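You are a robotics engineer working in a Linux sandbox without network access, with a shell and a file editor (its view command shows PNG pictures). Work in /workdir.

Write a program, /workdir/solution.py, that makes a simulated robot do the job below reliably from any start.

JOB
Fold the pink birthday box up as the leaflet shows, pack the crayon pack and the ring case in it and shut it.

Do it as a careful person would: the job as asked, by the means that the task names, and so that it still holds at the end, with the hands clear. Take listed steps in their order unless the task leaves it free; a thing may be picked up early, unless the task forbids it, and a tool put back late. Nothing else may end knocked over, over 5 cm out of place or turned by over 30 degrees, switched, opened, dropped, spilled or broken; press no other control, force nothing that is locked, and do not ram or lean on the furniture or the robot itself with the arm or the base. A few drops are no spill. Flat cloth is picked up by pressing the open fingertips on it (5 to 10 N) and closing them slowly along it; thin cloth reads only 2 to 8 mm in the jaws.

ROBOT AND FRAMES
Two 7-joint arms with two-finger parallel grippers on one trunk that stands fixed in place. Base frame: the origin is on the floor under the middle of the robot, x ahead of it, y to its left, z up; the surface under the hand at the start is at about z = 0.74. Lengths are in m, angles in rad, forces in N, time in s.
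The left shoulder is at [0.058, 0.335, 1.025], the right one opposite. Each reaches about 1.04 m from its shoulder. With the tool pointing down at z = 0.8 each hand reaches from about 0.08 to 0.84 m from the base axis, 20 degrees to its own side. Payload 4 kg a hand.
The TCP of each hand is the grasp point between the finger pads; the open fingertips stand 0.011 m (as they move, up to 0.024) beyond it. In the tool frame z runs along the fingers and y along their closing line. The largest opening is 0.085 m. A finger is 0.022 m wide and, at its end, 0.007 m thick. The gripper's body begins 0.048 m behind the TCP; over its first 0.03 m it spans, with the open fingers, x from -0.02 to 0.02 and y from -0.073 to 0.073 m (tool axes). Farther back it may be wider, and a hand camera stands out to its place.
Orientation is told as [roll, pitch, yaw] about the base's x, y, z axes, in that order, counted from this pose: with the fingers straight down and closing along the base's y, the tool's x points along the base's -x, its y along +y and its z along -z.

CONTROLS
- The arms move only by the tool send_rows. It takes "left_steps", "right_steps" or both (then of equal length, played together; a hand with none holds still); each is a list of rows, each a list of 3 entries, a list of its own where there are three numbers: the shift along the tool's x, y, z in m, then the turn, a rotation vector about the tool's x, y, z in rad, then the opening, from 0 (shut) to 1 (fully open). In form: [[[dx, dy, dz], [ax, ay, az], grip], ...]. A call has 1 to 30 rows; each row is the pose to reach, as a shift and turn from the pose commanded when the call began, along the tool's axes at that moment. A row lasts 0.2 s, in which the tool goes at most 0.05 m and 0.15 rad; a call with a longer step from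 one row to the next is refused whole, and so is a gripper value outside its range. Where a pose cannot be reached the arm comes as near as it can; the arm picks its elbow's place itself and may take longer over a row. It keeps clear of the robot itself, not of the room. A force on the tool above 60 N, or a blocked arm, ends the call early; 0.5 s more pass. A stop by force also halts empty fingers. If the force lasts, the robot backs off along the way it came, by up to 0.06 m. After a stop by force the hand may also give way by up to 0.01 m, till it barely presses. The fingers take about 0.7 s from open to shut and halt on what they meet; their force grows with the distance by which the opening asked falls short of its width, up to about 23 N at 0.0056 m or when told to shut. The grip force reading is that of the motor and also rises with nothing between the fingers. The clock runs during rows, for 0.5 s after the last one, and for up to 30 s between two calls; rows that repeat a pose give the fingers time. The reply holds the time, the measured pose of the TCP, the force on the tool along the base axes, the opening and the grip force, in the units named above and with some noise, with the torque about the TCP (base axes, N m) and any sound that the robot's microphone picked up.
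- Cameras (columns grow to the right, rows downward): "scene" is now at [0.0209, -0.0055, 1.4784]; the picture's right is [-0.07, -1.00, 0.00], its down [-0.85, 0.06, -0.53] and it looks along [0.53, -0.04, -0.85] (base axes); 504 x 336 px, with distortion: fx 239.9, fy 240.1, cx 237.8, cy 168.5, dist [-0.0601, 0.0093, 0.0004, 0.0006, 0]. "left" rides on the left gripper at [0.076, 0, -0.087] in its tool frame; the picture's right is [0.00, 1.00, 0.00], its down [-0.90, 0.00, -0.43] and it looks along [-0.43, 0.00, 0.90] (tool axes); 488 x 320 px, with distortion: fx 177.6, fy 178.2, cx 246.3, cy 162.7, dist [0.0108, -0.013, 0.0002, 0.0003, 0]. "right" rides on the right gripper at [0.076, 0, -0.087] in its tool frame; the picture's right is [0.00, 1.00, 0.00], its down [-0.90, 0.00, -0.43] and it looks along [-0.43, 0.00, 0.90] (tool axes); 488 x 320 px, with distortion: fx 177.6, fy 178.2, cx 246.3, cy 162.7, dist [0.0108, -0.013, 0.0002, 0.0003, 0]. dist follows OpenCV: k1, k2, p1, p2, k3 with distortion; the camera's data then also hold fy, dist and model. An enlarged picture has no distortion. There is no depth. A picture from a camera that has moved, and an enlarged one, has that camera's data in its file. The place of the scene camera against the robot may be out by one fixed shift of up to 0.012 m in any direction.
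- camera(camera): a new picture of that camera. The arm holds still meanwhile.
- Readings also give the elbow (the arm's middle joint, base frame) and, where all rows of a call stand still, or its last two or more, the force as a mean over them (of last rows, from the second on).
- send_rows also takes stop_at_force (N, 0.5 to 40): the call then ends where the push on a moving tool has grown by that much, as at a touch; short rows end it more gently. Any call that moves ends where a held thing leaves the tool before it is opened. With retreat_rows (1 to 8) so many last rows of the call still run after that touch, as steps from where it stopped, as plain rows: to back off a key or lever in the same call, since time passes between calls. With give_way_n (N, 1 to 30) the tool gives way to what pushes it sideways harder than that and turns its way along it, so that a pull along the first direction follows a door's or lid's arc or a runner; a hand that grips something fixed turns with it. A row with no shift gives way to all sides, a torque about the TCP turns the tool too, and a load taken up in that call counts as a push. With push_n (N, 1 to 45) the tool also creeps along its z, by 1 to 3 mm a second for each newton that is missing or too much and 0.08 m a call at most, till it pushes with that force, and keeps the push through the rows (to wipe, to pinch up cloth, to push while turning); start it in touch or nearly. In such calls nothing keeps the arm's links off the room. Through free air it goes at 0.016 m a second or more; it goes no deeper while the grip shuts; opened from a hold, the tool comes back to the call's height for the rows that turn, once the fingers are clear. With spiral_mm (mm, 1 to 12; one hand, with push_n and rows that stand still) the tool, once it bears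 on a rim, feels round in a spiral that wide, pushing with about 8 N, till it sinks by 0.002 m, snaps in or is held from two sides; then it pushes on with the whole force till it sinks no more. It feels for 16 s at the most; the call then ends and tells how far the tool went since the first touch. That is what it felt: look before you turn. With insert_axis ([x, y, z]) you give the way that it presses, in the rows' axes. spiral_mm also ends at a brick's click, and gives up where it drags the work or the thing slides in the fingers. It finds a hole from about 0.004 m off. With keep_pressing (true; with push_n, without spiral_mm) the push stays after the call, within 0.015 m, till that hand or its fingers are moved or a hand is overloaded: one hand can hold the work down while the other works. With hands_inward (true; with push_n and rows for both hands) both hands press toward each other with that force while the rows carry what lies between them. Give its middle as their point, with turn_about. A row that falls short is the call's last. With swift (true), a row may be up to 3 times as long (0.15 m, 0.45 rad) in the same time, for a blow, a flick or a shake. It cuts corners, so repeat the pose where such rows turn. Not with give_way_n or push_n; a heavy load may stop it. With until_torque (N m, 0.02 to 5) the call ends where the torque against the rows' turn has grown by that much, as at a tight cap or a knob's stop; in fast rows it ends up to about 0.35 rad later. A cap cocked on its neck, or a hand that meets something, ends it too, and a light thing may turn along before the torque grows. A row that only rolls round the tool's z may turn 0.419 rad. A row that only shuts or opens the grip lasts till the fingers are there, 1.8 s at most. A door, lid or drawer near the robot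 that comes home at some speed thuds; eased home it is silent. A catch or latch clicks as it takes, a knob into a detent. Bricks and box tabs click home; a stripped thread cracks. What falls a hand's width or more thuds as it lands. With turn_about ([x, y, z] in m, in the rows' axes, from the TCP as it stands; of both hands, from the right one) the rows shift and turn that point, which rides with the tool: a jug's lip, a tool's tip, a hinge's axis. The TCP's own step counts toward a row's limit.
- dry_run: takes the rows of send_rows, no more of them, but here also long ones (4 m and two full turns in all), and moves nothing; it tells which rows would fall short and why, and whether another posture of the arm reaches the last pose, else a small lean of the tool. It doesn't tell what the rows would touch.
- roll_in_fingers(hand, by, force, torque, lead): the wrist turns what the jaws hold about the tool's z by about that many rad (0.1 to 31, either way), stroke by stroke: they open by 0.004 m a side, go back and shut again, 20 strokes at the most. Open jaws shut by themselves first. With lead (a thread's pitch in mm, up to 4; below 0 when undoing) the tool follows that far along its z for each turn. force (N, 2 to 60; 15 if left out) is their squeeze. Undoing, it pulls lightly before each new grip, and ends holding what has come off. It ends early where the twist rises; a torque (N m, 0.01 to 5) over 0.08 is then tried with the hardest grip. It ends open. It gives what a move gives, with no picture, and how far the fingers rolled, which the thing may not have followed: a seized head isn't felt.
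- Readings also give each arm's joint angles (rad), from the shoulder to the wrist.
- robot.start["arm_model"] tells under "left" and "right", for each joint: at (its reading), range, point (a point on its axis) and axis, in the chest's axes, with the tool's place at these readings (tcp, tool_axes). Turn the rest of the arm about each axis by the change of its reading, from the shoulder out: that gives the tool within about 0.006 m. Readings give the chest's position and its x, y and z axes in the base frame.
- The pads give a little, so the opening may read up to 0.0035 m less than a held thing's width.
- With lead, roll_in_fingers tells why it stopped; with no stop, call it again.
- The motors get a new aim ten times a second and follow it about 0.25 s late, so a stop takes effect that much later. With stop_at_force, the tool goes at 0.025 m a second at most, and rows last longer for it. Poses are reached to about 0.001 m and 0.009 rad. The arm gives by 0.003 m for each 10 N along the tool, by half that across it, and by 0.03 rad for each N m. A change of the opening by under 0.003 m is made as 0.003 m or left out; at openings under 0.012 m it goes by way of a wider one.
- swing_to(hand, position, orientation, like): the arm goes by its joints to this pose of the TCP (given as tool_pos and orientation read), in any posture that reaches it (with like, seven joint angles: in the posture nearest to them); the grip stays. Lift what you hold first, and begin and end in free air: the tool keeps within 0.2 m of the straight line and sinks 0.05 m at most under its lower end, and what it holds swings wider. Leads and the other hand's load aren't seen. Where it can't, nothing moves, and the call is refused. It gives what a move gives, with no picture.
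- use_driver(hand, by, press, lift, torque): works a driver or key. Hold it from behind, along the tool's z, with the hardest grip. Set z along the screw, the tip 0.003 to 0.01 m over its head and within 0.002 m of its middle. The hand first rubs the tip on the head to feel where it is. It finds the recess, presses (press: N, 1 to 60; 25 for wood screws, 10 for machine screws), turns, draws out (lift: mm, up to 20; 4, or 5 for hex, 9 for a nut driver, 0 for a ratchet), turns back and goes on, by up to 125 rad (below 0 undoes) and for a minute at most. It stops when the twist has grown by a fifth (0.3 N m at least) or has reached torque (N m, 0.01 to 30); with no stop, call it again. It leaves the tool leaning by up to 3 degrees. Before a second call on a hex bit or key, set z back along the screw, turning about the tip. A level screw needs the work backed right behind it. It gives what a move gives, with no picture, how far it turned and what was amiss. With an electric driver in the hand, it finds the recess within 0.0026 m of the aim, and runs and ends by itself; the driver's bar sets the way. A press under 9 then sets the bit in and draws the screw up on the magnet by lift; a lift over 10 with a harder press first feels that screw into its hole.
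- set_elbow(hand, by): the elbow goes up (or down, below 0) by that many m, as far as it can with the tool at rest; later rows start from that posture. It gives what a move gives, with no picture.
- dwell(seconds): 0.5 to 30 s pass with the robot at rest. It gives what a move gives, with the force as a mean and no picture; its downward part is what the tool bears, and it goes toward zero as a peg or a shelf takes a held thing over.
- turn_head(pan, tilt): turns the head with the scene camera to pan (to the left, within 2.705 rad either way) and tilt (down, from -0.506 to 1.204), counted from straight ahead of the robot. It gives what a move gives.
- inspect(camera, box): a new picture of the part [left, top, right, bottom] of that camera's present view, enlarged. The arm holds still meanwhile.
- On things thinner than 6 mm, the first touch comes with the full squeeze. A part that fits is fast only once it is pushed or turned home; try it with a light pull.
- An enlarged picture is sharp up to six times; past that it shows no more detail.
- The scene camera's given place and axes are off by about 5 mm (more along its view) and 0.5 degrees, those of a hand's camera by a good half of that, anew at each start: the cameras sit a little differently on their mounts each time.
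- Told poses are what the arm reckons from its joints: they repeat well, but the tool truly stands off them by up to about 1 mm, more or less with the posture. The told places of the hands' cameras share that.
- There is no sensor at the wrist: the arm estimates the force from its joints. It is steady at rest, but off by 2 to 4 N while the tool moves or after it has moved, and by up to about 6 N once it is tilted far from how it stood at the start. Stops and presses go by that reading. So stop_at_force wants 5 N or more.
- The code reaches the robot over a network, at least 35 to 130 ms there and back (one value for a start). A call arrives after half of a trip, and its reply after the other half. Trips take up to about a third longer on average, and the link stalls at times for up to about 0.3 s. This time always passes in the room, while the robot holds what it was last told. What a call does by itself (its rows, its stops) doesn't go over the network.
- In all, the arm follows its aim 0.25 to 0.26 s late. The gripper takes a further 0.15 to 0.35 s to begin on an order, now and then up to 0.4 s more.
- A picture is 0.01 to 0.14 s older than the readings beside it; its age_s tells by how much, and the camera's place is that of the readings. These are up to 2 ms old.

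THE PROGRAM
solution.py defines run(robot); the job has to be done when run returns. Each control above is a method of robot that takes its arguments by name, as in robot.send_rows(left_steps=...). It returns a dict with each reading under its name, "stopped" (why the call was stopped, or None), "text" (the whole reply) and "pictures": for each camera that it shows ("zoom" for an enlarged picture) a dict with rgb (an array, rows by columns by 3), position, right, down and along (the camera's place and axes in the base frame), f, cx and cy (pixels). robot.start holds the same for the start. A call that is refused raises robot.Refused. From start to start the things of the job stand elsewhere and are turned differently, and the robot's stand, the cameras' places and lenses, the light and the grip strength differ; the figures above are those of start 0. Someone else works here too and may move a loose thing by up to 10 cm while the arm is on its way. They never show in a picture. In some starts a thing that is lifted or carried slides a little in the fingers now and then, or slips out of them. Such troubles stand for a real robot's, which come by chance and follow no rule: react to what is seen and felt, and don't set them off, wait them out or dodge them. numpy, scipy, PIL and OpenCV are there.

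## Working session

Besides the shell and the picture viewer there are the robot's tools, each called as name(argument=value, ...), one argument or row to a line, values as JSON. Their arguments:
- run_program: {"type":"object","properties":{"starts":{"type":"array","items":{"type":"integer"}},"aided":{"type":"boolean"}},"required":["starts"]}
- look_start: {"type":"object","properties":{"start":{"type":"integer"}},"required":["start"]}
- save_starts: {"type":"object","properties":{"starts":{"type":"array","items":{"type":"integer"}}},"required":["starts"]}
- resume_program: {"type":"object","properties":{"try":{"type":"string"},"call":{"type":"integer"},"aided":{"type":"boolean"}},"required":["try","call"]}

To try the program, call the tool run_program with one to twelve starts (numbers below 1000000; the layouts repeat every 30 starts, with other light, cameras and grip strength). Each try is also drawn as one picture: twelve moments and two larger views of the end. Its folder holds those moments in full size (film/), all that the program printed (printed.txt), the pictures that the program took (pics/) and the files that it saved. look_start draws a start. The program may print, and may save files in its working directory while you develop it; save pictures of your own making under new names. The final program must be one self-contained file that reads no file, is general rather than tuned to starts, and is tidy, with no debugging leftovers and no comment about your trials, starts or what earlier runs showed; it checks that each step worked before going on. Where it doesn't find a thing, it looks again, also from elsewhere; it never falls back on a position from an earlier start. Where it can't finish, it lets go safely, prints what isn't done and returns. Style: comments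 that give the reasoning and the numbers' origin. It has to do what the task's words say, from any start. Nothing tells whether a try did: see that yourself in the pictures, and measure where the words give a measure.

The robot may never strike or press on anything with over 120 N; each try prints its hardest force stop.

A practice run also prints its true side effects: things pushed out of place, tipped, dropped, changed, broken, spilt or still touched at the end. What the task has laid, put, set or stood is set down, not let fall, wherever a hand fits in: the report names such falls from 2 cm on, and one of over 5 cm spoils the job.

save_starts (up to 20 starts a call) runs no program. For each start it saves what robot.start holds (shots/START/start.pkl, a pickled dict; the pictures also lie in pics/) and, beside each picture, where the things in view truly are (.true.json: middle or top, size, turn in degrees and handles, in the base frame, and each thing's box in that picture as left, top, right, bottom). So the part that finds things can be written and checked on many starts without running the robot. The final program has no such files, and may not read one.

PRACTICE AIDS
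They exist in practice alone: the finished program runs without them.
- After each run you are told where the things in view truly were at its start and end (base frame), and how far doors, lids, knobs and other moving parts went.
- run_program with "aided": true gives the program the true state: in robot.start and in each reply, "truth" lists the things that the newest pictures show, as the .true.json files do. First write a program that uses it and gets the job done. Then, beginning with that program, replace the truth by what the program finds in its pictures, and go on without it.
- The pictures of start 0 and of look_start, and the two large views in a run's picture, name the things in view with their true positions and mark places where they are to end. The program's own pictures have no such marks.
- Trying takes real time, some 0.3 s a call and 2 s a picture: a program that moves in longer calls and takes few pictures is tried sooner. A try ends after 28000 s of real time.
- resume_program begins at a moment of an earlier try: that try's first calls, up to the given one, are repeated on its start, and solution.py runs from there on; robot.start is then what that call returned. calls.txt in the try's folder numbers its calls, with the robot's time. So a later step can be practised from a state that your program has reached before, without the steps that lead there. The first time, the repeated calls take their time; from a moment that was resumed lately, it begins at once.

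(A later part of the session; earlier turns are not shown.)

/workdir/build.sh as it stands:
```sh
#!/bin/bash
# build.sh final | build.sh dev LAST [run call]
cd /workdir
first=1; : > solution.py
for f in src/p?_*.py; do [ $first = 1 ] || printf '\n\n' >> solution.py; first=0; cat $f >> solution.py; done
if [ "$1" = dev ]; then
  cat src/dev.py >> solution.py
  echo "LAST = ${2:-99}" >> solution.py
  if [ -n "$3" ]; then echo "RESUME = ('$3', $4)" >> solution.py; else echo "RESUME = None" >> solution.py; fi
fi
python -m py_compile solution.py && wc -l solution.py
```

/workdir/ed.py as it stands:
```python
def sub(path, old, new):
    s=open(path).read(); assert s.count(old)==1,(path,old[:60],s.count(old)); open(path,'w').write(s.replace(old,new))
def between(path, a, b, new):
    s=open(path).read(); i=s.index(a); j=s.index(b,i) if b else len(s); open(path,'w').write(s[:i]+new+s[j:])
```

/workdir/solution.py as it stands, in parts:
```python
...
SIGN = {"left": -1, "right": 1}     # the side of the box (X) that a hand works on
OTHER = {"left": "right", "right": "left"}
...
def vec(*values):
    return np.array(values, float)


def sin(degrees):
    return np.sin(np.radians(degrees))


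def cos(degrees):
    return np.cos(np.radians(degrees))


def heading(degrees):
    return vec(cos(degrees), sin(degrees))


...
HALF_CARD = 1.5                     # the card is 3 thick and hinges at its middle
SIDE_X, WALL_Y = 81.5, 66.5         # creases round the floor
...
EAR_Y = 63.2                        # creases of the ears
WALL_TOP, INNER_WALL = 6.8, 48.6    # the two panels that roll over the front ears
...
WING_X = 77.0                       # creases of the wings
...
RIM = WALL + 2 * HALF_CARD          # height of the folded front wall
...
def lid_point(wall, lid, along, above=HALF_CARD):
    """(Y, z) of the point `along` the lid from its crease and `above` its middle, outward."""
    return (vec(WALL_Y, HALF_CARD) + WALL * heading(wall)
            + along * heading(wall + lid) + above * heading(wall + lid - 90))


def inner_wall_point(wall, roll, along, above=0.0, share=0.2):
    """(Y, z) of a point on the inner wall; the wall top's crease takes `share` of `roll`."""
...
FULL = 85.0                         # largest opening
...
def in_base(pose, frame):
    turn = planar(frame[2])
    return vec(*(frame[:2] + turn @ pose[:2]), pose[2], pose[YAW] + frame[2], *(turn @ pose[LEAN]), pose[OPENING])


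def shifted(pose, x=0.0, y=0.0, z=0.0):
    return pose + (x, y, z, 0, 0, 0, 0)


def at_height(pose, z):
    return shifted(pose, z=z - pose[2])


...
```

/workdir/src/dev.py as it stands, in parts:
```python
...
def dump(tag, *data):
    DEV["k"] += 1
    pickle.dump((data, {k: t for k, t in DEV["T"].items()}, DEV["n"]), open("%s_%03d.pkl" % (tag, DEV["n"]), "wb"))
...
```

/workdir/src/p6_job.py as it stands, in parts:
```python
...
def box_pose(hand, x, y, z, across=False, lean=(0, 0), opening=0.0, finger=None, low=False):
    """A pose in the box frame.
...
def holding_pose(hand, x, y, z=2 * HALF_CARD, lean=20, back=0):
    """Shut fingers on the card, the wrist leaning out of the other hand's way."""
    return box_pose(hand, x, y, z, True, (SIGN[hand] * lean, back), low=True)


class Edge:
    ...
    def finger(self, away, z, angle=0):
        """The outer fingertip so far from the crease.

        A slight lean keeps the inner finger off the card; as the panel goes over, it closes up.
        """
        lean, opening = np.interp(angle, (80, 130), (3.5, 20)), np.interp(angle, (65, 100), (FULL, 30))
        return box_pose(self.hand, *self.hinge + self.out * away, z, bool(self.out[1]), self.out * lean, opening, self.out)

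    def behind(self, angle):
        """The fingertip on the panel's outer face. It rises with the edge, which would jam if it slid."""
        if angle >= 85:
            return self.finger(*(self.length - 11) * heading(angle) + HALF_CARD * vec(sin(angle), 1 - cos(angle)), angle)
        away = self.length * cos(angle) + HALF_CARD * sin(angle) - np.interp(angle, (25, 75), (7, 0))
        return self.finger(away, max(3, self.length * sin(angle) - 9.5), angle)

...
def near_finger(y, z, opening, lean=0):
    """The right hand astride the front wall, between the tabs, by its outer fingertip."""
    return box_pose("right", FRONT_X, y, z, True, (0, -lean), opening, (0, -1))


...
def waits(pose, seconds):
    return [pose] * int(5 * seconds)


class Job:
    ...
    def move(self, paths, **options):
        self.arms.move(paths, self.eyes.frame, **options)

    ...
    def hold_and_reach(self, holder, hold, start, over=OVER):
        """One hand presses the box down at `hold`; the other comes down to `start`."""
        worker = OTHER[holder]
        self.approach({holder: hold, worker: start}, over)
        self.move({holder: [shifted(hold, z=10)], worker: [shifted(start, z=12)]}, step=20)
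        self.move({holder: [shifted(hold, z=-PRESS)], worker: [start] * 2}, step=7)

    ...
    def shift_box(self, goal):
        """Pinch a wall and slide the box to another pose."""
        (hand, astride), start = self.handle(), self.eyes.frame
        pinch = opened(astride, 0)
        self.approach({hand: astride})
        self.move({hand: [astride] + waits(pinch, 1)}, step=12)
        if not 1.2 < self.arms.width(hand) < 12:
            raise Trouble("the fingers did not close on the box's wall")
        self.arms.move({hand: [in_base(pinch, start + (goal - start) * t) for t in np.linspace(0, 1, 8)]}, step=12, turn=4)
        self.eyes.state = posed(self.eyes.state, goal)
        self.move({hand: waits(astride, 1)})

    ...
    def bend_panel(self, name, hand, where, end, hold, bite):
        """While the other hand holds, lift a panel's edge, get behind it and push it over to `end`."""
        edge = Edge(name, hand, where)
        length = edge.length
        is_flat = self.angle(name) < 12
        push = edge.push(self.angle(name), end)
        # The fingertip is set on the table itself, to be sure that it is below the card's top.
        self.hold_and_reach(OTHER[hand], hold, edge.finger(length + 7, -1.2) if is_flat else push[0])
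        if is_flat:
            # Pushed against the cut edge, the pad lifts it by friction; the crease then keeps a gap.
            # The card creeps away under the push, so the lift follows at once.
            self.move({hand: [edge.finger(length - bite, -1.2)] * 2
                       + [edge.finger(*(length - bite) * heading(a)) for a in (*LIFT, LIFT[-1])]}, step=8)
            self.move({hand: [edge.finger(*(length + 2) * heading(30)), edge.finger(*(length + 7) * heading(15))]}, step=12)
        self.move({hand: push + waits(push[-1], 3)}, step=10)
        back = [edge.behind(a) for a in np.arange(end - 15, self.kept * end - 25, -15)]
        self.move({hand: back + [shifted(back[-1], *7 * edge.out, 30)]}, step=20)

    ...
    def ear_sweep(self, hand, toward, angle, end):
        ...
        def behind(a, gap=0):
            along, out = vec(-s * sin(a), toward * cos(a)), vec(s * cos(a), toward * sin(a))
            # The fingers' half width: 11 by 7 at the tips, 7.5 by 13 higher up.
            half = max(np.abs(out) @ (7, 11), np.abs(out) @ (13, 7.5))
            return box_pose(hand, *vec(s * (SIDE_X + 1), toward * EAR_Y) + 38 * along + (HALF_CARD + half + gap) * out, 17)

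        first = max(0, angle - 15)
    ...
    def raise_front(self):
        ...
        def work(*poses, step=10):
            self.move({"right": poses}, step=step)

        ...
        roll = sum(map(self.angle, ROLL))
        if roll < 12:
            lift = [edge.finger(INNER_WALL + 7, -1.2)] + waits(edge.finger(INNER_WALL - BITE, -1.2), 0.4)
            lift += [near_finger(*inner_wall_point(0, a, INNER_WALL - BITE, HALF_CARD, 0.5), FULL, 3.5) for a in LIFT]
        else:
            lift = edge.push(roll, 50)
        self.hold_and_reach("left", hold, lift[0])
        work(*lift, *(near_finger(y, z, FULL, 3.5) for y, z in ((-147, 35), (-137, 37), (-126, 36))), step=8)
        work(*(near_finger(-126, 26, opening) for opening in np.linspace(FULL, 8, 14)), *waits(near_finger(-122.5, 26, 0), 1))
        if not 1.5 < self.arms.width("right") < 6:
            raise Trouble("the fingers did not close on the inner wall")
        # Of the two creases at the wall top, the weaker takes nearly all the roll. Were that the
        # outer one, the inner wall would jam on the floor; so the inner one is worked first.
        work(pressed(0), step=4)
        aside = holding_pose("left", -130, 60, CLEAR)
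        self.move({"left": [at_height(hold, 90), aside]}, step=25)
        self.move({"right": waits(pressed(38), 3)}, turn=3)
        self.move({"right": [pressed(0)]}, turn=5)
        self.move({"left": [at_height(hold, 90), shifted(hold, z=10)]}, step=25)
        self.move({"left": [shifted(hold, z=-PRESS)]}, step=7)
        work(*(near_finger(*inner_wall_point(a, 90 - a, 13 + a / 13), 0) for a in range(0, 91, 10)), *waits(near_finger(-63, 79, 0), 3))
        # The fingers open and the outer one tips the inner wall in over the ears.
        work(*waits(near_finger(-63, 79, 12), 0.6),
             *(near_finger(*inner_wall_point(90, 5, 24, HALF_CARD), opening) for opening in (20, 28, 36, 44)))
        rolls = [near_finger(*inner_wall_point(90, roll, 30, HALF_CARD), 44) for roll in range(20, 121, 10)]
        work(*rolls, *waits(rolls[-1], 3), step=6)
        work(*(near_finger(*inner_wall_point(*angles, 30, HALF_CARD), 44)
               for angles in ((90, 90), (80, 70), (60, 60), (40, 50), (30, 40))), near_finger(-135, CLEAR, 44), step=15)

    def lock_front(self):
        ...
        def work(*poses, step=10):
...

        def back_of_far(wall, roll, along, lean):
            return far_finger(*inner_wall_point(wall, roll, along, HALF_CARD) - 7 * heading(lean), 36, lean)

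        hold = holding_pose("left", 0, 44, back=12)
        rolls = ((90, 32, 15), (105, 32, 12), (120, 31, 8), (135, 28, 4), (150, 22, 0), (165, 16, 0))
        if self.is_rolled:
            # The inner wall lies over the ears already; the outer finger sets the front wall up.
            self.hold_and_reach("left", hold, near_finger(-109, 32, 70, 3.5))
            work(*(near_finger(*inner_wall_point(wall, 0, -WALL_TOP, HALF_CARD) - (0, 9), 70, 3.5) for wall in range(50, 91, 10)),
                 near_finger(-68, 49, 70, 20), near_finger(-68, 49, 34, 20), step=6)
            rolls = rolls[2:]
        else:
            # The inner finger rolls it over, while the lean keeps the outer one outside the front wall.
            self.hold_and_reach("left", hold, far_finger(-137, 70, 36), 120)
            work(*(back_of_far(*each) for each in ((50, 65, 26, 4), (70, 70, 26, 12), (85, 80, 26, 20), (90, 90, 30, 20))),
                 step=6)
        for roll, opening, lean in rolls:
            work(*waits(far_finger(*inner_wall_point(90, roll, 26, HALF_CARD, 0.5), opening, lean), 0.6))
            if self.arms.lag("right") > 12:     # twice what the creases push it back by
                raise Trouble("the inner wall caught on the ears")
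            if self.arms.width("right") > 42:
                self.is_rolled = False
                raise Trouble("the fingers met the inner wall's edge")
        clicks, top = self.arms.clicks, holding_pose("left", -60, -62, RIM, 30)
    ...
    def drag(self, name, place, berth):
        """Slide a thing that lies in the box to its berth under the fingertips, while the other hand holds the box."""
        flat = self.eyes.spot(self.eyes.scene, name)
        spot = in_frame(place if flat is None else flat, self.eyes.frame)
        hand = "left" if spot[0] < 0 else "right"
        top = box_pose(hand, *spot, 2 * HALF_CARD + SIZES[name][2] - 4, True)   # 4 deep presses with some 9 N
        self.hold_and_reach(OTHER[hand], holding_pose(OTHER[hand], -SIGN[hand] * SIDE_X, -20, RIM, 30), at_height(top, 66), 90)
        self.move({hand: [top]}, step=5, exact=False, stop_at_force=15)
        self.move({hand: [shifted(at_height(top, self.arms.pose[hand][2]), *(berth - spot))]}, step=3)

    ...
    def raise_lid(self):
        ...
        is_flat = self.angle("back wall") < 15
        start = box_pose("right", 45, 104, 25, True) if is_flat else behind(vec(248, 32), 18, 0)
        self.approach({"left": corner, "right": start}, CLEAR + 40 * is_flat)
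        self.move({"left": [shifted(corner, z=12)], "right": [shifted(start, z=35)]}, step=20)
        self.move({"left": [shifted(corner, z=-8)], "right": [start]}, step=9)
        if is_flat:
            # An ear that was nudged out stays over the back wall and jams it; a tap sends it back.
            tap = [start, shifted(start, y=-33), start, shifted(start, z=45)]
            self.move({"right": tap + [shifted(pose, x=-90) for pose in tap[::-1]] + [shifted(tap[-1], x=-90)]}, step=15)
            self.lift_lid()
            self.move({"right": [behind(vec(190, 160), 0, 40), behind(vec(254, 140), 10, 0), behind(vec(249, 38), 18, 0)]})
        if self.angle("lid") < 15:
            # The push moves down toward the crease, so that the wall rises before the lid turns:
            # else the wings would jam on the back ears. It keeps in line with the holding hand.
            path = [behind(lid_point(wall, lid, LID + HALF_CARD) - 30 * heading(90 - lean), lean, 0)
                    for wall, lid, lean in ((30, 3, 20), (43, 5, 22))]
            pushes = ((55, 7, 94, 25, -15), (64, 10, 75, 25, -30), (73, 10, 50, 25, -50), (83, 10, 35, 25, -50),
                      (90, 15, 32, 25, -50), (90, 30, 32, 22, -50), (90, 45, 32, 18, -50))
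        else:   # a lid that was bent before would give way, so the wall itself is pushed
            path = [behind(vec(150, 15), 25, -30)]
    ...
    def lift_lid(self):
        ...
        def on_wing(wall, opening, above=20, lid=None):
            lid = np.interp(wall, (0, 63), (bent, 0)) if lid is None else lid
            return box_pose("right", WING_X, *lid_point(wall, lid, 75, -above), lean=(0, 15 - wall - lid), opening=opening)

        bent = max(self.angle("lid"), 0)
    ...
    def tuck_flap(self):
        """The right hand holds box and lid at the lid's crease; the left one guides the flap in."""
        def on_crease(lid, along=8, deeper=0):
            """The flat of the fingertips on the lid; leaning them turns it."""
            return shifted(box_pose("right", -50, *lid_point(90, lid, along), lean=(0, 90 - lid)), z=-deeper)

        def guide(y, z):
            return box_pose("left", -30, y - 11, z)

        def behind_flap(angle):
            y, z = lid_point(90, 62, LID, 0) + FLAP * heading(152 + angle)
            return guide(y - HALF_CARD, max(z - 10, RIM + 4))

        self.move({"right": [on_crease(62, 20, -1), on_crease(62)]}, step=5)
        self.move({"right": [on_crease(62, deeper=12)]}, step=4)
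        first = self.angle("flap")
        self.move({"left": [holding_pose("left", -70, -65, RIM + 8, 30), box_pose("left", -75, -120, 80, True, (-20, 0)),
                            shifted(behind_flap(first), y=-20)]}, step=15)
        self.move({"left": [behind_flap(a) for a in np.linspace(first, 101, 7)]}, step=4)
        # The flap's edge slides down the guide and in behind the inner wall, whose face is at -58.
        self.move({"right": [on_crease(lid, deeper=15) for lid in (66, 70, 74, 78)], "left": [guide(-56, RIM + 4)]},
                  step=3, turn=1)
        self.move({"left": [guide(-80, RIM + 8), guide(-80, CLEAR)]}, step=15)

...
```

```bash
cd /workdir && ./build.sh final && cp solution.py /tmp/before.py && python - <<'E'
from ed import sub
p='src/p6_job.py'
sub(p,'''        return box_pose(self.hand, *self.hinge + self.out * away, z, bool(self.out[1]), self.out * lean, opening, self.out)''',
'''        return box_pose(self.hand, *self.hinge + self.out * away, z, bool(self.out[1]), self.out * lean, opening,
                        self.out)''')
sub(p,'''            return self.finger(*(self.length - 11) * heading(angle) + HALF_CARD * vec(sin(angle), 1 - cos(angle)), angle)''',
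'''            return self.finger(*(self.length - 11) * heading(angle) + HALF_CARD * vec(sin(angle), 1 - cos(angle)),
                               angle)''')
sub(p,'''        self.arms.move({hand: [in_base(pinch, start + (goal - start) * t) for t in np.linspace(0, 1, 8)]}, step=12, turn=4)''',
'''        self.arms.move({hand: [in_base(pinch, start + (goal - start) * t) for t in np.linspace(0, 1, 8)]},
                       step=12, turn=4)''')
sub(p,'''            self.move({hand: [edge.finger(*(length + 2) * heading(30)), edge.finger(*(length + 7) * heading(15))]}, step=12)''',
'''            self.move({hand: [edge.finger(*(length + 2) * heading(30)), edge.finger(*(length + 7) * heading(15))]},
                      step=12)''')
sub(p,'''            return box_pose(hand, *vec(s * (SIDE_X + 1), toward * EAR_Y) + 38 * along + (HALF_CARD + half + gap) * out, 17)''',
'''            return box_pose(hand, *vec(s * (SIDE_X + 1), toward * EAR_Y) + 38 * along + (HALF_CARD + half + gap) * out,
                            17)''')
sub(p,'''        work(*(near_finger(-126, 26, opening) for opening in np.linspace(FULL, 8, 14)), *waits(near_finger(-122.5, 26, 0), 1))''',
'''        work(*(near_finger(-126, 26, opening) for opening in np.linspace(FULL, 8, 14)),
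             *waits(near_finger(-122.5, 26, 0), 1))''')
sub(p,'''        work(*(near_finger(*inner_wall_point(a, 90 - a, 13 + a / 13), 0) for a in range(0, 91, 10)), *waits(near_finger(-63, 79, 0), 3))''',
'''        work(*(near_finger(*inner_wall_point(a, 90 - a, 13 + a / 13), 0) for a in range(0, 91, 10)),
             *waits(near_finger(-63, 79, 0), 3))''')
sub(p,'''            work(*(near_finger(*inner_wall_point(wall, 0, -WALL_TOP, HALF_CARD) - (0, 9), 70, 3.5) for wall in range(50, 91, 10)),''',
'''            work(*(near_finger(*inner_wall_point(wall, 0, -WALL_TOP, HALF_CARD) - (0, 9), 70, 3.5)
                   for wall in range(50, 91, 10)),''')
sub(p,'''            work(*(back_of_far(*each) for each in ((50, 65, 26, 4), (70, 70, 26, 12), (85, 80, 26, 20), (90, 90, 30, 20))),
                 step=6)''',
'''            work(*(back_of_far(*each)
                   for each in ((50, 65, 26, 4), (70, 70, 26, 12), (85, 80, 26, 20), (90, 90, 30, 20))), step=6)''')
sub(p,'''        self.hold_and_reach(OTHER[hand], holding_pose(OTHER[hand], -SIGN[hand] * SIDE_X, -20, RIM, 30), at_height(top, 66), 90)''',
'''        self.hold_and_reach(OTHER[hand], holding_pose(OTHER[hand], -SIGN[hand] * SIDE_X, -20, RIM, 30),
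                            at_height(top, 66), 90)''')
sub(p,'''            self.move({"right": tap + [shifted(pose, x=-90) for pose in tap[::-1]] + [shifted(tap[-1], x=-90)]}, step=15)''',
'''            self.move({"right": tap + [shifted(pose, x=-90) for pose in tap[::-1]] + [shifted(tap[-1], x=-90)]},
                      step=15)''')
sub(p,'''            self.move({"right": [behind(vec(190, 160), 0, 40), behind(vec(254, 140), 10, 0), behind(vec(249, 38), 18, 0)]})''',
'''            self.move({"right": [behind(vec(190, 160), 0, 40), behind(vec(254, 140), 10, 0),
                                 behind(vec(249, 38), 18, 0)]})''')
sub(p,'''            return box_pose("right", WING_X, *lid_point(wall, lid, 75, -above), lean=(0, 15 - wall - lid), opening=opening)''',
'''            return box_pose("right", WING_X, *lid_point(wall, lid, 75, -above), lean=(0, 15 - wall - lid),
                            opening=opening)''')
sub(p,'''        self.move({"left": [holding_pose("left", -70, -65, RIM + 8, 30), box_pose("left", -75, -120, 80, True, (-20, 0)),
''','''        self.move({"left": [holding_pose("left", -70, -65, RIM + 8, 30),
                            box_pose("left", -75, -120, 80, True, (-20, 0)),
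''')
E
./build.sh final && python - <<'E'
import ast
print(ast.dump(ast.parse(open('/tmp/before.py').read()))==ast.dump(ast.parse(open('/workdir/solution.py').read())))
E
awk 'length>120{print FNR": "length}' solution.py; grep -n -i "truth\|open(\|pickle\|savez\|imwrite" solution.py; sed -n 1,60p solution.py
```

```text
1689 solution.py
1702 solution.py
True
"""Fold the pink mailer box as its leaflet shows, pack two things in it and shut it.

The leaflet's order: both sides up, the four ears in, the front wall up and its
inner wall rolled in till the tabs click, the lid's wings and flap up, and the
lid shut with wings and flap inside. The things go in before the lid is shut.

Lengths are in mm and angles in degrees, except at the robot's interface.
The box frame has its origin on the table under the middle of the box's floor,
X to the box's right, Y toward its lid and z up.
"""
import re

import cv2
import numpy as np
from scipy.optimize import least_squares
from scipy.spatial.transform import Rotation

TABLE = 740.0                       # height of the table top, from the job's description
HANDS = ("left", "right")
SIGN = {"left": -1, "right": 1}     # the side of the box (X) that a hand works on
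OTHER = {"left": "right", "right": "left"}


class Trouble(Exception):
    """A step did not go as meant; the caller may look again and repeat it."""


class GiveUp(Exception):
    """A step failed for good."""


def vec(*values):
    return np.array(values, float)


def sin(degrees):
    return np.sin(np.radians(degrees))


def cos(degrees):
    return np.cos(np.radians(degrees))


def heading(degrees):
    return vec(cos(degrees), sin(degrees))


def rotation(x, y, z):
    """Matrix of a rotation vector given in degrees."""
    return Rotation.from_rotvec([x, y, z], degrees=True).as_matrix()


def planar(degrees):
    return rotation(0, 0, degrees)[:2, :2]


def in_frame(points, frame):
    """The x and y of points as seen in a frame, which is an x, y and yaw on the table."""
    return (points[..., :2] - frame[:2]) @ planar(frame[2])
```

run_program(
  starts=[200,201,202,203,204],
)

```text
start 200: the program ran to its end; ended at 623 s after 329 calls; force stops 0; side effects: none; picture: runs/074_start200/film.png
truly, at the start (base frame, m): pink birthday box middle [0.481, -0.069, 0.741], turned -87.0 degrees; crayon pack middle [0.581, -0.248, 0.748], turned 147.0 degrees; pink birthday box inside top [0.483, -0.069, 0.743], turned -87.0 degrees; ring case middle [0.584, 0.18, 0.753], turned -15.0 degrees; pink birthday box left back ear middle [0.566, 0.043, 0.741], turned to 0.0 degrees (shut 90.0, open 0.0); pink birthday box left side middle [0.475, 0.037, 0.741], turned to -0.0 degrees (shut 90.0, open 0.0); pink birthday box left lid wing middle [0.657, 0.037, 0.741], turned to 0.0 degrees (shut 90.0, open 0.0); pink birthday box left front ear middle [0.383, 0.032, 0.741], turned to -0.0 degrees (shut 90.0, open 0.0); pink birthday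 box back wall middle [0.573, -0.064, 0.741], turned to -0.0 degrees (shut 90.0, open 0.0); pink birthday box right side middle [0.487, -0.176, 0.741], turned to -0.0 degrees (shut 90.0, open 0.0); pink birthday box right front ear middle [0.395, -0.182, 0.741], turned to -0.0 degrees (shut 90.0, open 0.0); pink birthday box lid middle [0.66, -0.059, 0.741], turned to -0.0 degrees (shut 90.0, open 0.0); pink birthday box front wall middle [0.389, -0.075, 0.741], turned to -0.0 degrees (shut 90.0, open 0.0); pink birthday box right back ear middle [0.579, -0.171, 0.741], turned to 0.0 degrees (shut 90.0, open 0.0); pink birthday box wall top middle [0.36, -0.077, 0.741], turned to -0.0 degrees (shut 90.0, open 0.0); pink birthday box lid flap middle [0.742, -0.054, 0.741], turned to 0.0 degrees (shut 90.0, open 0.0)
truly, at the end (base frame, m): pink birthday box middle [0.416, 0.014, 0.741], turned -117.0 degrees; crayon pack middle [0.411, -0.011, 0.751], turned 153.0 degrees; pink birthday box inside top [0.418, 0.014, 0.743], turned -117.0 degrees; ring case middle [0.437, 0.043, 0.756], turned 63.0 degrees; pink birthday box left side middle [0.454, 0.087, 0.767], turned to 89.3 degrees (shut 90.0, open 0.0); pink birthday box left lid wing middle [0.453, 0.079, 0.773], turned to 98.6 degrees (shut 90.0, open 0.0); pink birthday box right back ear middle [0.448, -0.062, 0.767], turned to 89.5 degrees (shut 90.0, open 0.0); pink birthday box right side middle [0.379, -0.058, 0.767], turned to 89.3 degrees (shut 90.0, open 0.0); pink birthday box right lid wing middle [0.384, -0.055, 0.773], turned to 90.7 degrees (shut 90.0, open 0.0); pink birthday box wall top middle [0.36, 0.044, 0.793], turned to 77.9 degrees (shut 90.0, open 0.0); pink birthday box front wall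 middle [0.357, 0.045, 0.767], turned to 89.6 degrees (shut 90.0, open 0.0); pink birthday box inner wall middle [0.363, 0.042, 0.769], turned to 101.1 degrees (shut 90.0, open 0.0); pink birthday box lid flap middle [0.367, 0.04, 0.77], turned to 88.1 degrees (shut 90.0, open 0.0); screen frame middle [0.7, 0.495, 0.748], turned -10.0 degrees; pink birthday box lid middle [0.422, 0.012, 0.792], turned to 91.9 degrees (shut 90.0, open 0.0); pink birthday box left back ear middle [0.497, 0.033, 0.767], turned to 89.5 degrees (shut 90.0, open 0.0)
truly, parts that move: pink birthday box left back ear turns from 90 (shut) to 0 (open) degrees: 0 at the start, -28 to 148.3 on the way, 89.5 at the end; pink birthday box left side turns from 90 (shut) to 0 (open) degrees: -0 at the start, -0 to 147 on the way, 89.3 at the end; pink birthday box left lid wing turns from 90 (shut) to 0 (open) degrees: 0 at the start, 0 to 172 on the way, 98.6 at the end; pink birthday box left front ear turns from 90 (shut) to 0 (open) degrees: -0 at the start, -28 to 152.2 on the way, 89.6 at the end; pink birthday box back wall turns from 90 (shut) to 0 (open) degrees: -0 at the start, -0.5 to 90.5 on the way, 88.9 at the end; pink birthday box right side turns from 90 (shut) to 0 (open) degrees: -0 at the start, -0 to 152 on the way, 89.3 at the end; pink birthday box right front ear turns from 90 (shut) to 0 (open) degrees: -0 at the start, -48.3 to 149.6 on the way, 89.6 at the end; pink birthday box lid turns from 90 (shut) to 0 (open) degrees: -0 at the start, -0.2 to 91.9 on the way, 91.9 at the end
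The box is folded, packed and shut.

start 201: the program ran to its end; ended at 625 s after 318 calls; force stops 0; side effects: none; picture: runs/074_start201/film.png
truly, at the start (base frame, m): pink birthday box middle [0.436, 0.011, 0.741], turned -81.0 degrees; crayon pack middle [0.588, -0.187, 0.748], turned 174.0 degrees; pink birthday box inside top [0.438, 0.012, 0.743], turned -81.0 degrees; ring case middle [0.516, 0.233, 0.753], turned -3.0 degrees; pink birthday box left lid wing middle [0.601, 0.135, 0.741], turned to 0.0 degrees (shut 90.0, open 0.0); pink birthday box left back ear middle [0.51, 0.132, 0.741], turned to 0.0 degrees (shut 90.0, open 0.0); pink birthday box right side middle [0.453, -0.094, 0.741], turned to -0.0 degrees (shut 90.0, open 0.0); pink birthday box right back ear middle [0.544, -0.08, 0.741], turned to 0.0 degrees (shut 90.0, open 0.0); pink birthday box right front ear middle [0.362, -0.109, 0.741], turned to -0.0 degrees (shut 90.0, open 0.0); pink birthday box left side middle [0.42, 0.117, 0.741], turned to -0.0 degrees (shut 90.0, open 0.0); pink birthday box right lid wing middle [0.632, -0.055, 0.741], turned to 0.0 degrees (shut 90.0, open 0.0); pink birthday box lid middle [0.614, 0.04, 0.741], turned to -0.0 degrees (shut 90.0, open 0.0); pink birthday box back wall middle [0.528, 0.026, 0.741], turned to -0.0 degrees (shut 90.0, open 0.0); pink birthday box lid flap middle [0.695, 0.053, 0.741], turned to 0.0 degrees (shut 90.0, open 0.0); pink birthday box front wall middle [0.345, -0.003, 0.741], turned to -0.0 degrees (shut 90.0, open 0.0); screen frame middle [0.7, 0.545, 0.748], turned -10.0 degrees
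truly, at the end (base frame, m): pink birthday box middle [0.408, 0.011, 0.741], turned -119.0 degrees; crayon pack middle [0.4, -0.013, 0.751], turned 151.0 degrees; pink birthday box inside top [0.41, 0.01, 0.743], turned -119.0 degrees; ring case middle [0.43, 0.04, 0.756], turned 62.0 degrees; pink birthday box left side middle [0.448, 0.083, 0.767], turned to 89.4 degrees (shut 90.0, open 0.0); pink birthday box left lid wing middle [0.448, 0.074, 0.773], turned to 98.5 degrees (shut 90.0, open 0.0); pink birthday box right back ear middle [0.439, -0.066, 0.767], turned to 89.4 degrees (shut 90.0, open 0.0); pink birthday box right lid wing middle [0.375, -0.058, 0.772], turned to 90.5 degrees (shut 90.0, open 0.0); pink birthday box right side middle [0.369, -0.061, 0.767], turned to 89.4 degrees (shut 90.0, open 0.0); pink birthday box wall top middle [0.353, 0.042, 0.793], turned to 79.9 degrees (shut 90.0, open 0.0); pink birthday box front wall middle [0.35, 0.043, 0.767], turned to 89.5 degrees (shut 90.0, open 0.0); pink birthday box inner wall middle [0.356, 0.04, 0.769], turned to 99.2 degrees (shut 90.0, open 0.0); pink birthday box lid flap middle [0.36, 0.038, 0.769], turned to 86.4 degrees (shut 90.0, open 0.0); pink birthday box lid middle [0.415, 0.008, 0.791], turned to 93.4 degrees (shut 90.0, open 0.0); screen frame middle [0.7, 0.545, 0.748], turned -10.0 degrees; pink birthday box left back ear middle [0.49, 0.027, 0.767], turned to 89.4 degrees (shut 90.0, open 0.0)
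truly, parts that move: pink birthday box left lid wing turns from 90 (shut) to 0 (open) degrees: 0 at the start, 0 to 171.9 on the way, 98.5 at the end; pink birthday box left back ear turns from 90 (shut) to 0 (open) degrees: 0 at the start, -28.9 to 146.7 on the way, 89.4 at the end; pink birthday box right side turns from 90 (shut) to 0 (open) degrees: -0 at the start, -0 to 150.5 on the way, 89.4 at the end; pink birthday box right back ear turns from 90 (shut) to 0 (open) degrees: 0 at the start, -42.6 to 146.4 on the way, 89.4 at the end; pink birthday box right front ear turns from 90 (shut) to 0 (open) degrees: -0 at the start, -42.7 to 146.9 on the way, 89.6 at the end; pink birthday box left side turns from 90 (shut) to 0 (open) degrees: -0 at the start, -0 to 147.2 on the way, 89.4 at the end; pink birthday box right lid wing turns from 90 (shut) to 0 (open) degrees: 0 at the start, 0 to 169.5 on the way, 90.5 at the end; pink birthday box lid turns from 90 (shut) to 0 (open) degrees: -0 at the start, -0.1 to 93.4 on the way, 93.4 at the end
Trying again: the fingers did not close on the ring case.
The box is folded, packed and shut.

start 202: the program ran to its end; ended at 612 s after 316 calls; force stops 0; side effects: none; picture: runs/074_start202/film.png
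truly, at the start (base frame, m): pink birthday box middle [0.427, 0.066, 0.742], turned -84.0 degrees; crayon pack middle [0.509, -0.207, 0.748], turned 135.0 degrees; pink birthday box inside top [0.429, 0.066, 0.743], turned -84.0 degrees; ring case middle [0.462, 0.304, 0.753], turned -22.0 degrees; pink birthday box right back ear middle [0.529, -0.031, 0.742], turned to -0.0 degrees (shut 90.0, open 0.0); pink birthday box left back ear middle [0.507, 0.182, 0.742], turned to -0.0 degrees (shut 90.0, open 0.0); pink birthday box right side middle [0.438, -0.041, 0.742], turned to -0.0 degrees (shut 90.0, open 0.0); pink birthday box left lid wing middle [0.598, 0.18, 0.742], turned to -0.0 degrees (shut 90.0, open 0.0); pink birthday box right lid wing middle [0.618, -0.011, 0.742], turned to -0.0 degrees (shut 90.0, open 0.0); pink birthday box left side middle [0.416, 0.172, 0.742], turned to -0.0 degrees (shut 90.0, open 0.0); pink birthday box right front ear middle [0.346, -0.05, 0.742], turned to -0.0 degrees (shut 90.0, open 0.0); pink birthday box back wall middle [0.519, 0.075, 0.742], turned to -0.0 degrees (shut 90.0, open 0.0); screen frame middle [0.7, 0.545, 0.748], turned -10.0 degrees; pink birthday box left front ear middle [0.324, 0.163, 0.742], turned to -0.0 degrees (shut 90.0, open 0.0); pink birthday box lid middle [0.605, 0.085, 0.742], turned to 0.1 degrees (shut 90.0, open 0.0); pink birthday box lid flap middle [0.687, 0.093, 0.742], turned to -0.0 degrees (shut 90.0, open 0.0)
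truly, at the end (base frame, m): pink birthday box middle [0.43, 0.061, 0.741], turned -119.0 degrees; crayon pack middle [0.421, 0.036, 0.751], turned 151.0 degrees; pink birthday box inside top [0.432, 0.06, 0.743], turned -119.0 degrees; ring case middle [0.451, 0.089, 0.756], turned 60.0 degrees; pink birthday box left side middle [0.47, 0.133, 0.767], turned to 89.4 degrees (shut 90.0, open 0.0); pink birthday box left lid wing middle [0.47, 0.124, 0.772], turned to 98.6 degrees (shut 90.0, open 0.0); pink birthday box wall top middle [0.375, 0.092, 0.793], turned to 80.9 degrees (shut 90.0, open 0.0); pink birthday box front wall middle [0.372, 0.093, 0.767], turned to 89.5 degrees (shut 90.0, open 0.0); pink birthday box inner wall middle [0.378, 0.09, 0.768], turned to 98.2 degrees (shut 90.0, open 0.0); pink birthday box lid flap middle [0.382, 0.088, 0.769], turned to 86.5 degrees (shut 90.0, open 0.0); pink birthday box lid middle [0.436, 0.058, 0.791], turned to 93.3 degrees (shut 90.0, open 0.0); pink birthday box left back ear middle [0.511, 0.077, 0.767], turned to 89.5 degrees (shut 90.0, open 0.0); pink birthday box back wall middle [0.489, 0.028, 0.767], turned to 87.8 degrees (shut 90.0, open 0.0); screen frame middle [0.7, 0.545, 0.748], turned -10.0 degrees; pink birthday box right back ear middle [0.46, -0.016, 0.767], turned to 89.5 degrees (shut 90.0, open 0.0); pink birthday box right lid wing middle [0.397, -0.008, 0.772], turned to 90.2 degrees (shut 90.0, open 0.0)
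truly, parts that move: pink birthday box right back ear turns from 90 (shut) to 0 (open) degrees: -0 at the start, -38.8 to 147.9 on the way, 89.5 at the end; pink birthday box left back ear turns from 90 (shut) to 0 (open) degrees: -0 at the start, -33.4 to 146.1 on the way, 89.5 at the end; pink birthday box right side turns from 90 (shut) to 0 (open) degrees: -0 at the start, -0 to 149.5 on the way, 89.4 at the end; pink birthday box left lid wing turns from 90 (shut) to 0 (open) degrees: -0 at the start, -0 to 172 on the way, 98.6 at the end; pink birthday box right lid wing turns from 90 (shut) to 0 (open) degrees: -0 at the start, -0 to 164.4 on the way, 90.2 at the end; pink birthday box left side turns from 90 (shut) to 0 (open) degrees: -0 at the start, -0 to 148.3 on the way, 89.4 at the end; pink birthday box right front ear turns from 90 (shut) to 0 (open) degrees: -0 at the start, -38.8 to 144.8 on the way, 89.6 at the end; pink birthday box back wall turns from 90 (shut) to 0 (open) degrees: -0 at the start, -0.7 to 90.5 on the way, 87.8 at the end
The box is folded, packed and shut.

start 203: the program ran to its end; ended at 583 s after 297 calls; force stops 0; side effects: none; picture: runs/074_start203/film.png
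truly, at the start (base frame, m): pink birthday box middle [0.415, 0.043, 0.741], turned -113.0 degrees; crayon pack middle [0.493, -0.211, 0.748], turned 160.0 degrees; pink birthday box inside top [0.417, 0.042, 0.743], turned -113.0 degrees; ring case middle [0.462, 0.237, 0.753], turned 96.0 degrees; pink birthday box right lid wing middle [0.545, -0.117, 0.741], turned to 0.0 degrees (shut 90.0, open 0.0); pink birthday box right back ear middle [0.458, -0.092, 0.741], turned to 0.0 degrees (shut 90.0, open 0.0); pink birthday box lid middle [0.58, -0.027, 0.741], turned to -0.0 degrees (shut 90.0, open 0.0); pink birthday box back wall middle [0.5, 0.007, 0.741], turned to -0.0 degrees (shut 90.0, open 0.0); pink birthday box lid flap middle [0.656, -0.059, 0.741], turned to 0.0 degrees (shut 90.0, open 0.0); pink birthday box right side middle [0.373, -0.056, 0.741], turned to -0.0 degrees (shut 90.0, open 0.0); pink birthday box left side middle [0.457, 0.141, 0.741], turned to -0.0 degrees (shut 90.0, open 0.0); pink birthday box left front ear middle [0.372, 0.177, 0.741], turned to -0.0 degrees (shut 90.0, open 0.0); pink birthday box left lid wing middle [0.62, 0.06, 0.741], turned to 0.0 degrees (shut 90.0, open 0.0); pink birthday box front wall middle [0.33, 0.079, 0.741], turned to -0.0 degrees (shut 90.0, open 0.0); pink birthday box left back ear middle [0.541, 0.106, 0.741], turned to 0.0 degrees (shut 90.0, open 0.0); pink birthday box wall top middle [0.304, 0.09, 0.741], turned to -0.0 degrees (shut 90.0, open 0.0)
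truly, at the end (base frame, m): pink birthday box middle [0.452, 0.04, 0.741], turned -118.0 degrees; crayon pack middle [0.445, 0.013, 0.751], turned 152.0 degrees; pink birthday box inside top [0.453, 0.039, 0.743], turned -118.0 degrees; ring case middle [0.472, 0.07, 0.756], turned 153.0 degrees; pink birthday box left side middle [0.491, 0.112, 0.767], turned to 89.5 degrees (shut 90.0, open 0.0); pink birthday box left lid wing middle [0.491, 0.103, 0.772], turned to 97.7 degrees (shut 90.0, open 0.0); pink birthday box wall top middle [0.396, 0.07, 0.793], turned to 78.4 degrees (shut 90.0, open 0.0); pink birthday box front wall middle [0.393, 0.071, 0.767], turned to 89.6 degrees (shut 90.0, open 0.0); pink birthday box inner wall middle [0.399, 0.068, 0.769], turned to 100.7 degrees (shut 90.0, open 0.0); pink birthday box lid flap middle [0.403, 0.066, 0.768], turned to 85.9 degrees (shut 90.0, open 0.0); pink birthday box lid middle [0.458, 0.037, 0.791], turned to 93.9 degrees (shut 90.0, open 0.0); pink birthday box right side middle [0.413, -0.032, 0.767], turned to 89.5 degrees (shut 90.0, open 0.0); pink birthday box right lid wing middle [0.42, -0.03, 0.772], turned to 90.1 degrees (shut 90.0, open 0.0); pink birthday box left back ear middle [0.533, 0.057, 0.767], turned to 89.7 degrees (shut 90.0, open 0.0); pink birthday box right back ear middle [0.483, -0.037, 0.767], turned to 89.8 degrees (shut 90.0, open 0.0); screen frame middle [0.7, 0.545, 0.748], turned -10.0 degrees
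truly, parts that move: pink birthday box right lid wing turns from 90 (shut) to 0 (open) degrees: 0 at the start, 0 to 168.6 on the way, 90.1 at the end; pink birthday box right back ear turns from 90 (shut) to 0 (open) degrees: 0 at the start, -41.8 to 149.7 on the way, 89.8 at the end; pink birthday box lid turns from 90 (shut) to 0 (open) degrees: -0 at the start, -0.3 to 93.9 on the way, 93.9 at the end; pink birthday box back wall turns from 90 (shut) to 0 (open) degrees: -0 at the start, -0.2 to 90.5 on the way, 87.6 at the end; pink birthday box lid flap turns from 90 (shut) to 0 (open) degrees: 0 at the start, 0 to 97.3 on the way, 85.9 at the end; pink birthday box right side turns from 90 (shut) to 0 (open) degrees: -0 at the start, -0 to 150.3 on the way, 89.5 at the end; pink birthday box left side turns from 90 (shut) to 0 (open) degrees: -0 at the start, -0 to 148 on the way, 89.5 at the end; pink birthday box left front ear turns from 90 (shut) to 0 (open) degrees: -0 at the start, -32.3 to 146.9 on the way, 89.6 at the end
The box is folded, packed and shut.

start 204: the program ran to its end; ended at 583 s after 296 calls; force stops 0; side effects: none; picture: runs/074_start204/film.png
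truly, at the start (base frame, m): pink birthday box middle [0.438, -0.043, 0.742], turned -86.0 degrees; crayon pack middle [0.552, -0.334, 0.748], turned -121.0 degrees; pink birthday box inside top [0.44, -0.043, 0.743], turned -86.0 degrees; ring case middle [0.631, 0.164, 0.753], turned 54.0 degrees; pink birthday box left back ear middle [0.522, 0.07, 0.742], turned to -0.0 degrees (shut 90.0, open 0.0); pink birthday box left side middle [0.431, 0.064, 0.742], turned to -0.0 degrees (shut 90.0, open 0.0); pink birthday box left lid wing middle [0.613, 0.065, 0.742], turned to -0.0 degrees (shut 90.0, open 0.0); pink birthday box back wall middle [0.53, -0.037, 0.742], turned to -0.0 degrees (shut 90.0, open 0.0); pink birthday box left front ear middle [0.339, 0.058, 0.742], turned to -0.0 degrees (shut 90.0, open 0.0); pink birthday box lid middle [0.617, -0.031, 0.742], turned to 0.1 degrees (shut 90.0, open 0.0); pink birthday box right side middle [0.445, -0.15, 0.742], turned to -0.0 degrees (shut 90.0, open 0.0); pink birthday box right back ear middle [0.537, -0.144, 0.742], turned to -0.0 degrees (shut 90.0, open 0.0); pink birthday box right front ear middle [0.353, -0.156, 0.742], turned to -0.0 degrees (shut 90.0, open 0.0); pink birthday box lid flap middle [0.699, -0.025, 0.742], turned to -0.0 degrees (shut 90.0, open 0.0); pink birthday box front wall middle [0.346, -0.049, 0.742], turned to -0.1 degrees (shut 90.0, open 0.0); pink birthday box right lid wing middle [0.626, -0.126, 0.742], turned to -0.0 degrees (shut 90.0, open 0.0)
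truly, at the end (base frame, m): pink birthday box middle [0.41, 0.013, 0.741], turned -119.0 degrees; crayon pack middle [0.402, -0.011, 0.751], turned 151.0 degrees; pink birthday box inside top [0.412, 0.012, 0.743], turned -119.0 degrees; ring case middle [0.431, 0.042, 0.756], turned 152.0 degrees; pink birthday box left side middle [0.449, 0.085, 0.767], turned to 89.2 degrees (shut 90.0, open 0.0); pink birthday box left lid wing middle [0.448, 0.077, 0.773], turned to 97.4 degrees (shut 90.0, open 0.0); pink birthday box right back ear middle [0.44, -0.064, 0.767], turned to 89.5 degrees (shut 90.0, open 0.0); screen frame middle [0.7, 0.395, 0.748], turned -10.0 degrees; pink birthday box right lid wing middle [0.376, -0.056, 0.773], turned to 90.7 degrees (shut 90.0, open 0.0); pink birthday box right side middle [0.371, -0.059, 0.767], turned to 89.2 degrees (shut 90.0, open 0.0); pink birthday box wall top middle [0.354, 0.044, 0.793], turned to 79.7 degrees (shut 90.0, open 0.0); pink birthday box front wall middle [0.351, 0.045, 0.767], turned to 89.5 degrees (shut 90.0, open 0.0); pink birthday box inner wall middle [0.358, 0.042, 0.769], turned to 99.3 degrees (shut 90.0, open 0.0); pink birthday box lid flap middle [0.361, 0.04, 0.771], turned to 88.6 degrees (shut 90.0, open 0.0); pink birthday box lid middle [0.415, 0.01, 0.792], turned to 91.4 degrees (shut 90.0, open 0.0); pink birthday box left back ear middle [0.491, 0.03, 0.767], turned to 89.5 degrees (shut 90.0, open 0.0)
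truly, parts that move: pink birthday box left back ear turns from 90 (shut) to 0 (open) degrees: -0 at the start, -31.7 to 146.5 on the way, 89.5 at the end; pink birthday box left side turns from 90 (shut) to 0 (open) degrees: -0 at the start, -0 to 147.9 on the way, 89.2 at the end; pink birthday box left lid wing turns from 90 (shut) to 0 (open) degrees: -0 at the start, -0 to 170.3 on the way, 97.4 at the end; pink birthday box back wall turns from 90 (shut) to 0 (open) degrees: -0 at the start, -0.5 to 90.5 on the way, 89 at the end; pink birthday box left front ear turns from 90 (shut) to 0 (open) degrees: -0 at the start, -31.8 to 147.2 on the way, 89.6 at the end; pink birthday box lid turns from 90 (shut) to 0 (open) degrees: 0.1 at the start, -0.1 to 91.4 on the way, 91.4 at the end; pink birthday box right side turns from 90 (shut) to 0 (open) degrees: -0 at the start, -0 to 152 on the way, 89.2 at the end; pink birthday box right back ear turns from 90 (shut) to 0 (open) degrees: -0 at the start, -48.4 to 147.6 on the way, 89.5 at the end
The box is folded, packed and shut.
```

View /workdir/runs/074_start201/film.png

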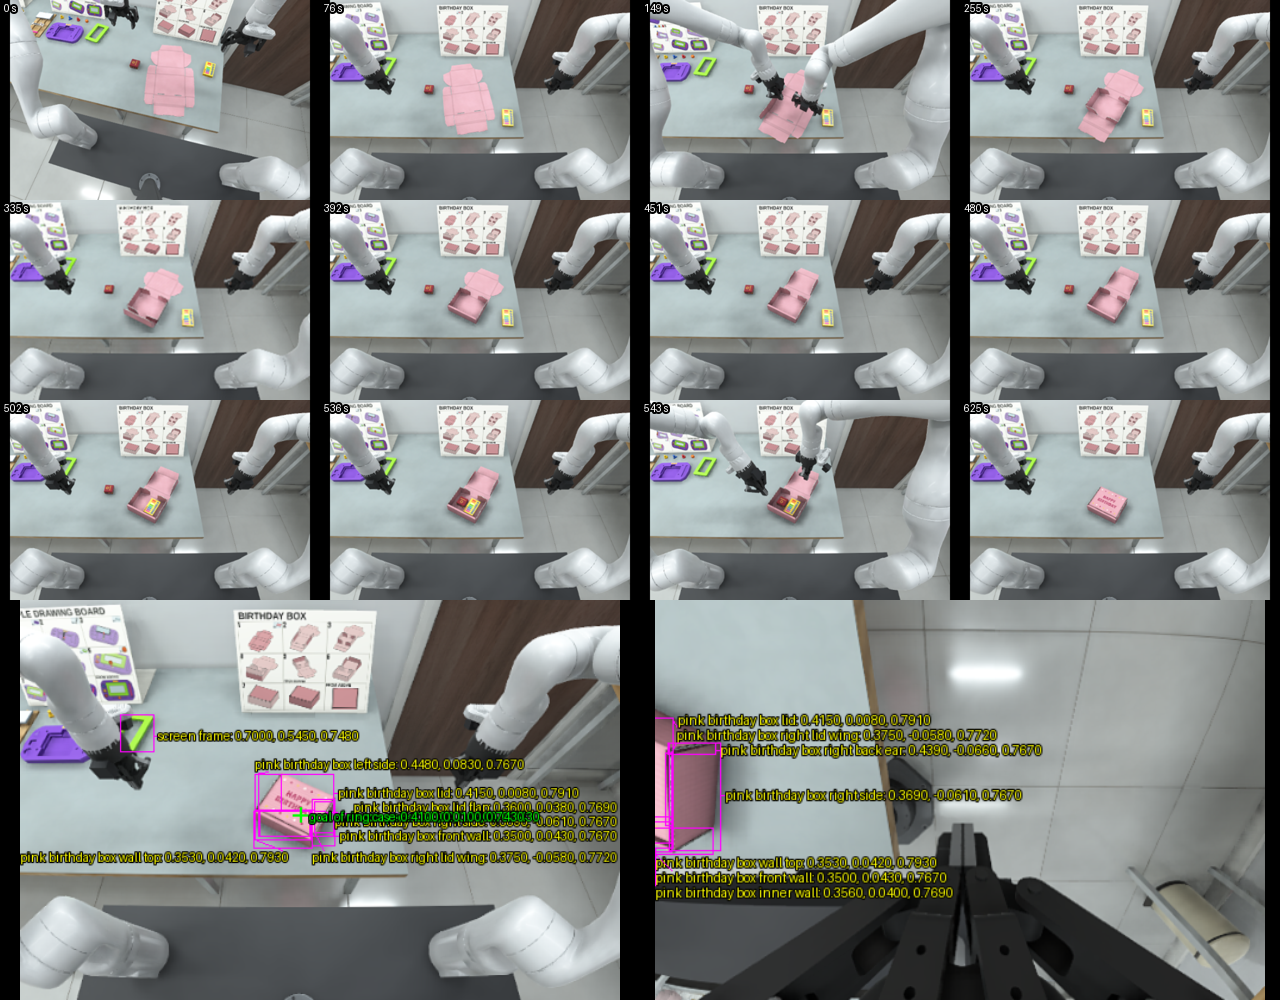

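```bash
cd /workdir && ls runs/074_start201 && cat runs/074_start201/printed.txt && sed -n 235,300p runs/074_start201/calls.txt | cut -c1-220
```

```text
calls.txt
film
film.png
pics
printed.txt
solution.py
Trying again: the fingers did not close on the ring case.
The box is folded, packed and shut.
235 462.7 s send_rows
236 464.1 s send_rows
237 470.4 s send_rows
238 472.5 s send_rows
239 474.0 s send_rows
240 478.8 s send_rows
241 478.9 s camera
242 479.0 s inspect
243 479.6 s camera
244 479.7 s inspect
245 479.9 s camera
246 482.2 s send_rows
247 482.3 s camera
248 483.2 s send_rows
249 486.6 s send_rows
250 489.0 s send_rows
251 492.8 s send_rows
252 496.2 s send_rows
253 497.6 s send_rows
254 499.1 s send_rows
255 501.5 s send_rows
256 501.6 s camera
257 501.8 s inspect
258 502.0 s camera
259 502.1 s camera
260 502.3 s inspect
261 502.5 s camera
262 504.7 s send_rows
263 504.9 s camera
264 505.7 s send_rows
265 509.0 s send_rows
266 510.8 s send_rows
267 512.4 s send_rows
268 514.0 s send_rows
269 514.2 s camera
270 514.3 s inspect
271 514.5 s camera
272 517.0 s send_rows
273 517.1 s camera
274 518.0 s send_rows
275 521.2 s send_rows
276 523.5 s send_rows
277 526.9 s send_rows
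278 530.3 s send_rows
279 531.8 s send_rows
280 533.0 s send_rows
281 535.6 s send_rows
282 535.7 s camera
283 535.9 s inspect
284 536.1 s camera
285 536.3 s camera
286 536.4 s inspect
287 538.8 s camera
288 538.9 s inspect
289 543.1 s send_rows
290 543.2 s camera
291 544.8 s send_rows
292 546.5 s send_rows
293 553.1 s send_rows
294 554.1 s send_rows
295 557.8 s send_rows
296 561.2 s send_rows
297 567.8 s send_rows
298 568.6 s send_rows
299 573.0 s send_rows
300 575.9 s send_rows
```

```bash
cd /workdir && cp solution.py /tmp/final_a.py && cat > solution.py <<'E'
def run(robot):
    print(robot.start["text"][:1500])
    for _ in range(3):
        r = robot.dwell(seconds=0.5)
        print(r["left_width"], r["left_gripper_force"], r["right_width"])
E
```

```text
(no output)
```

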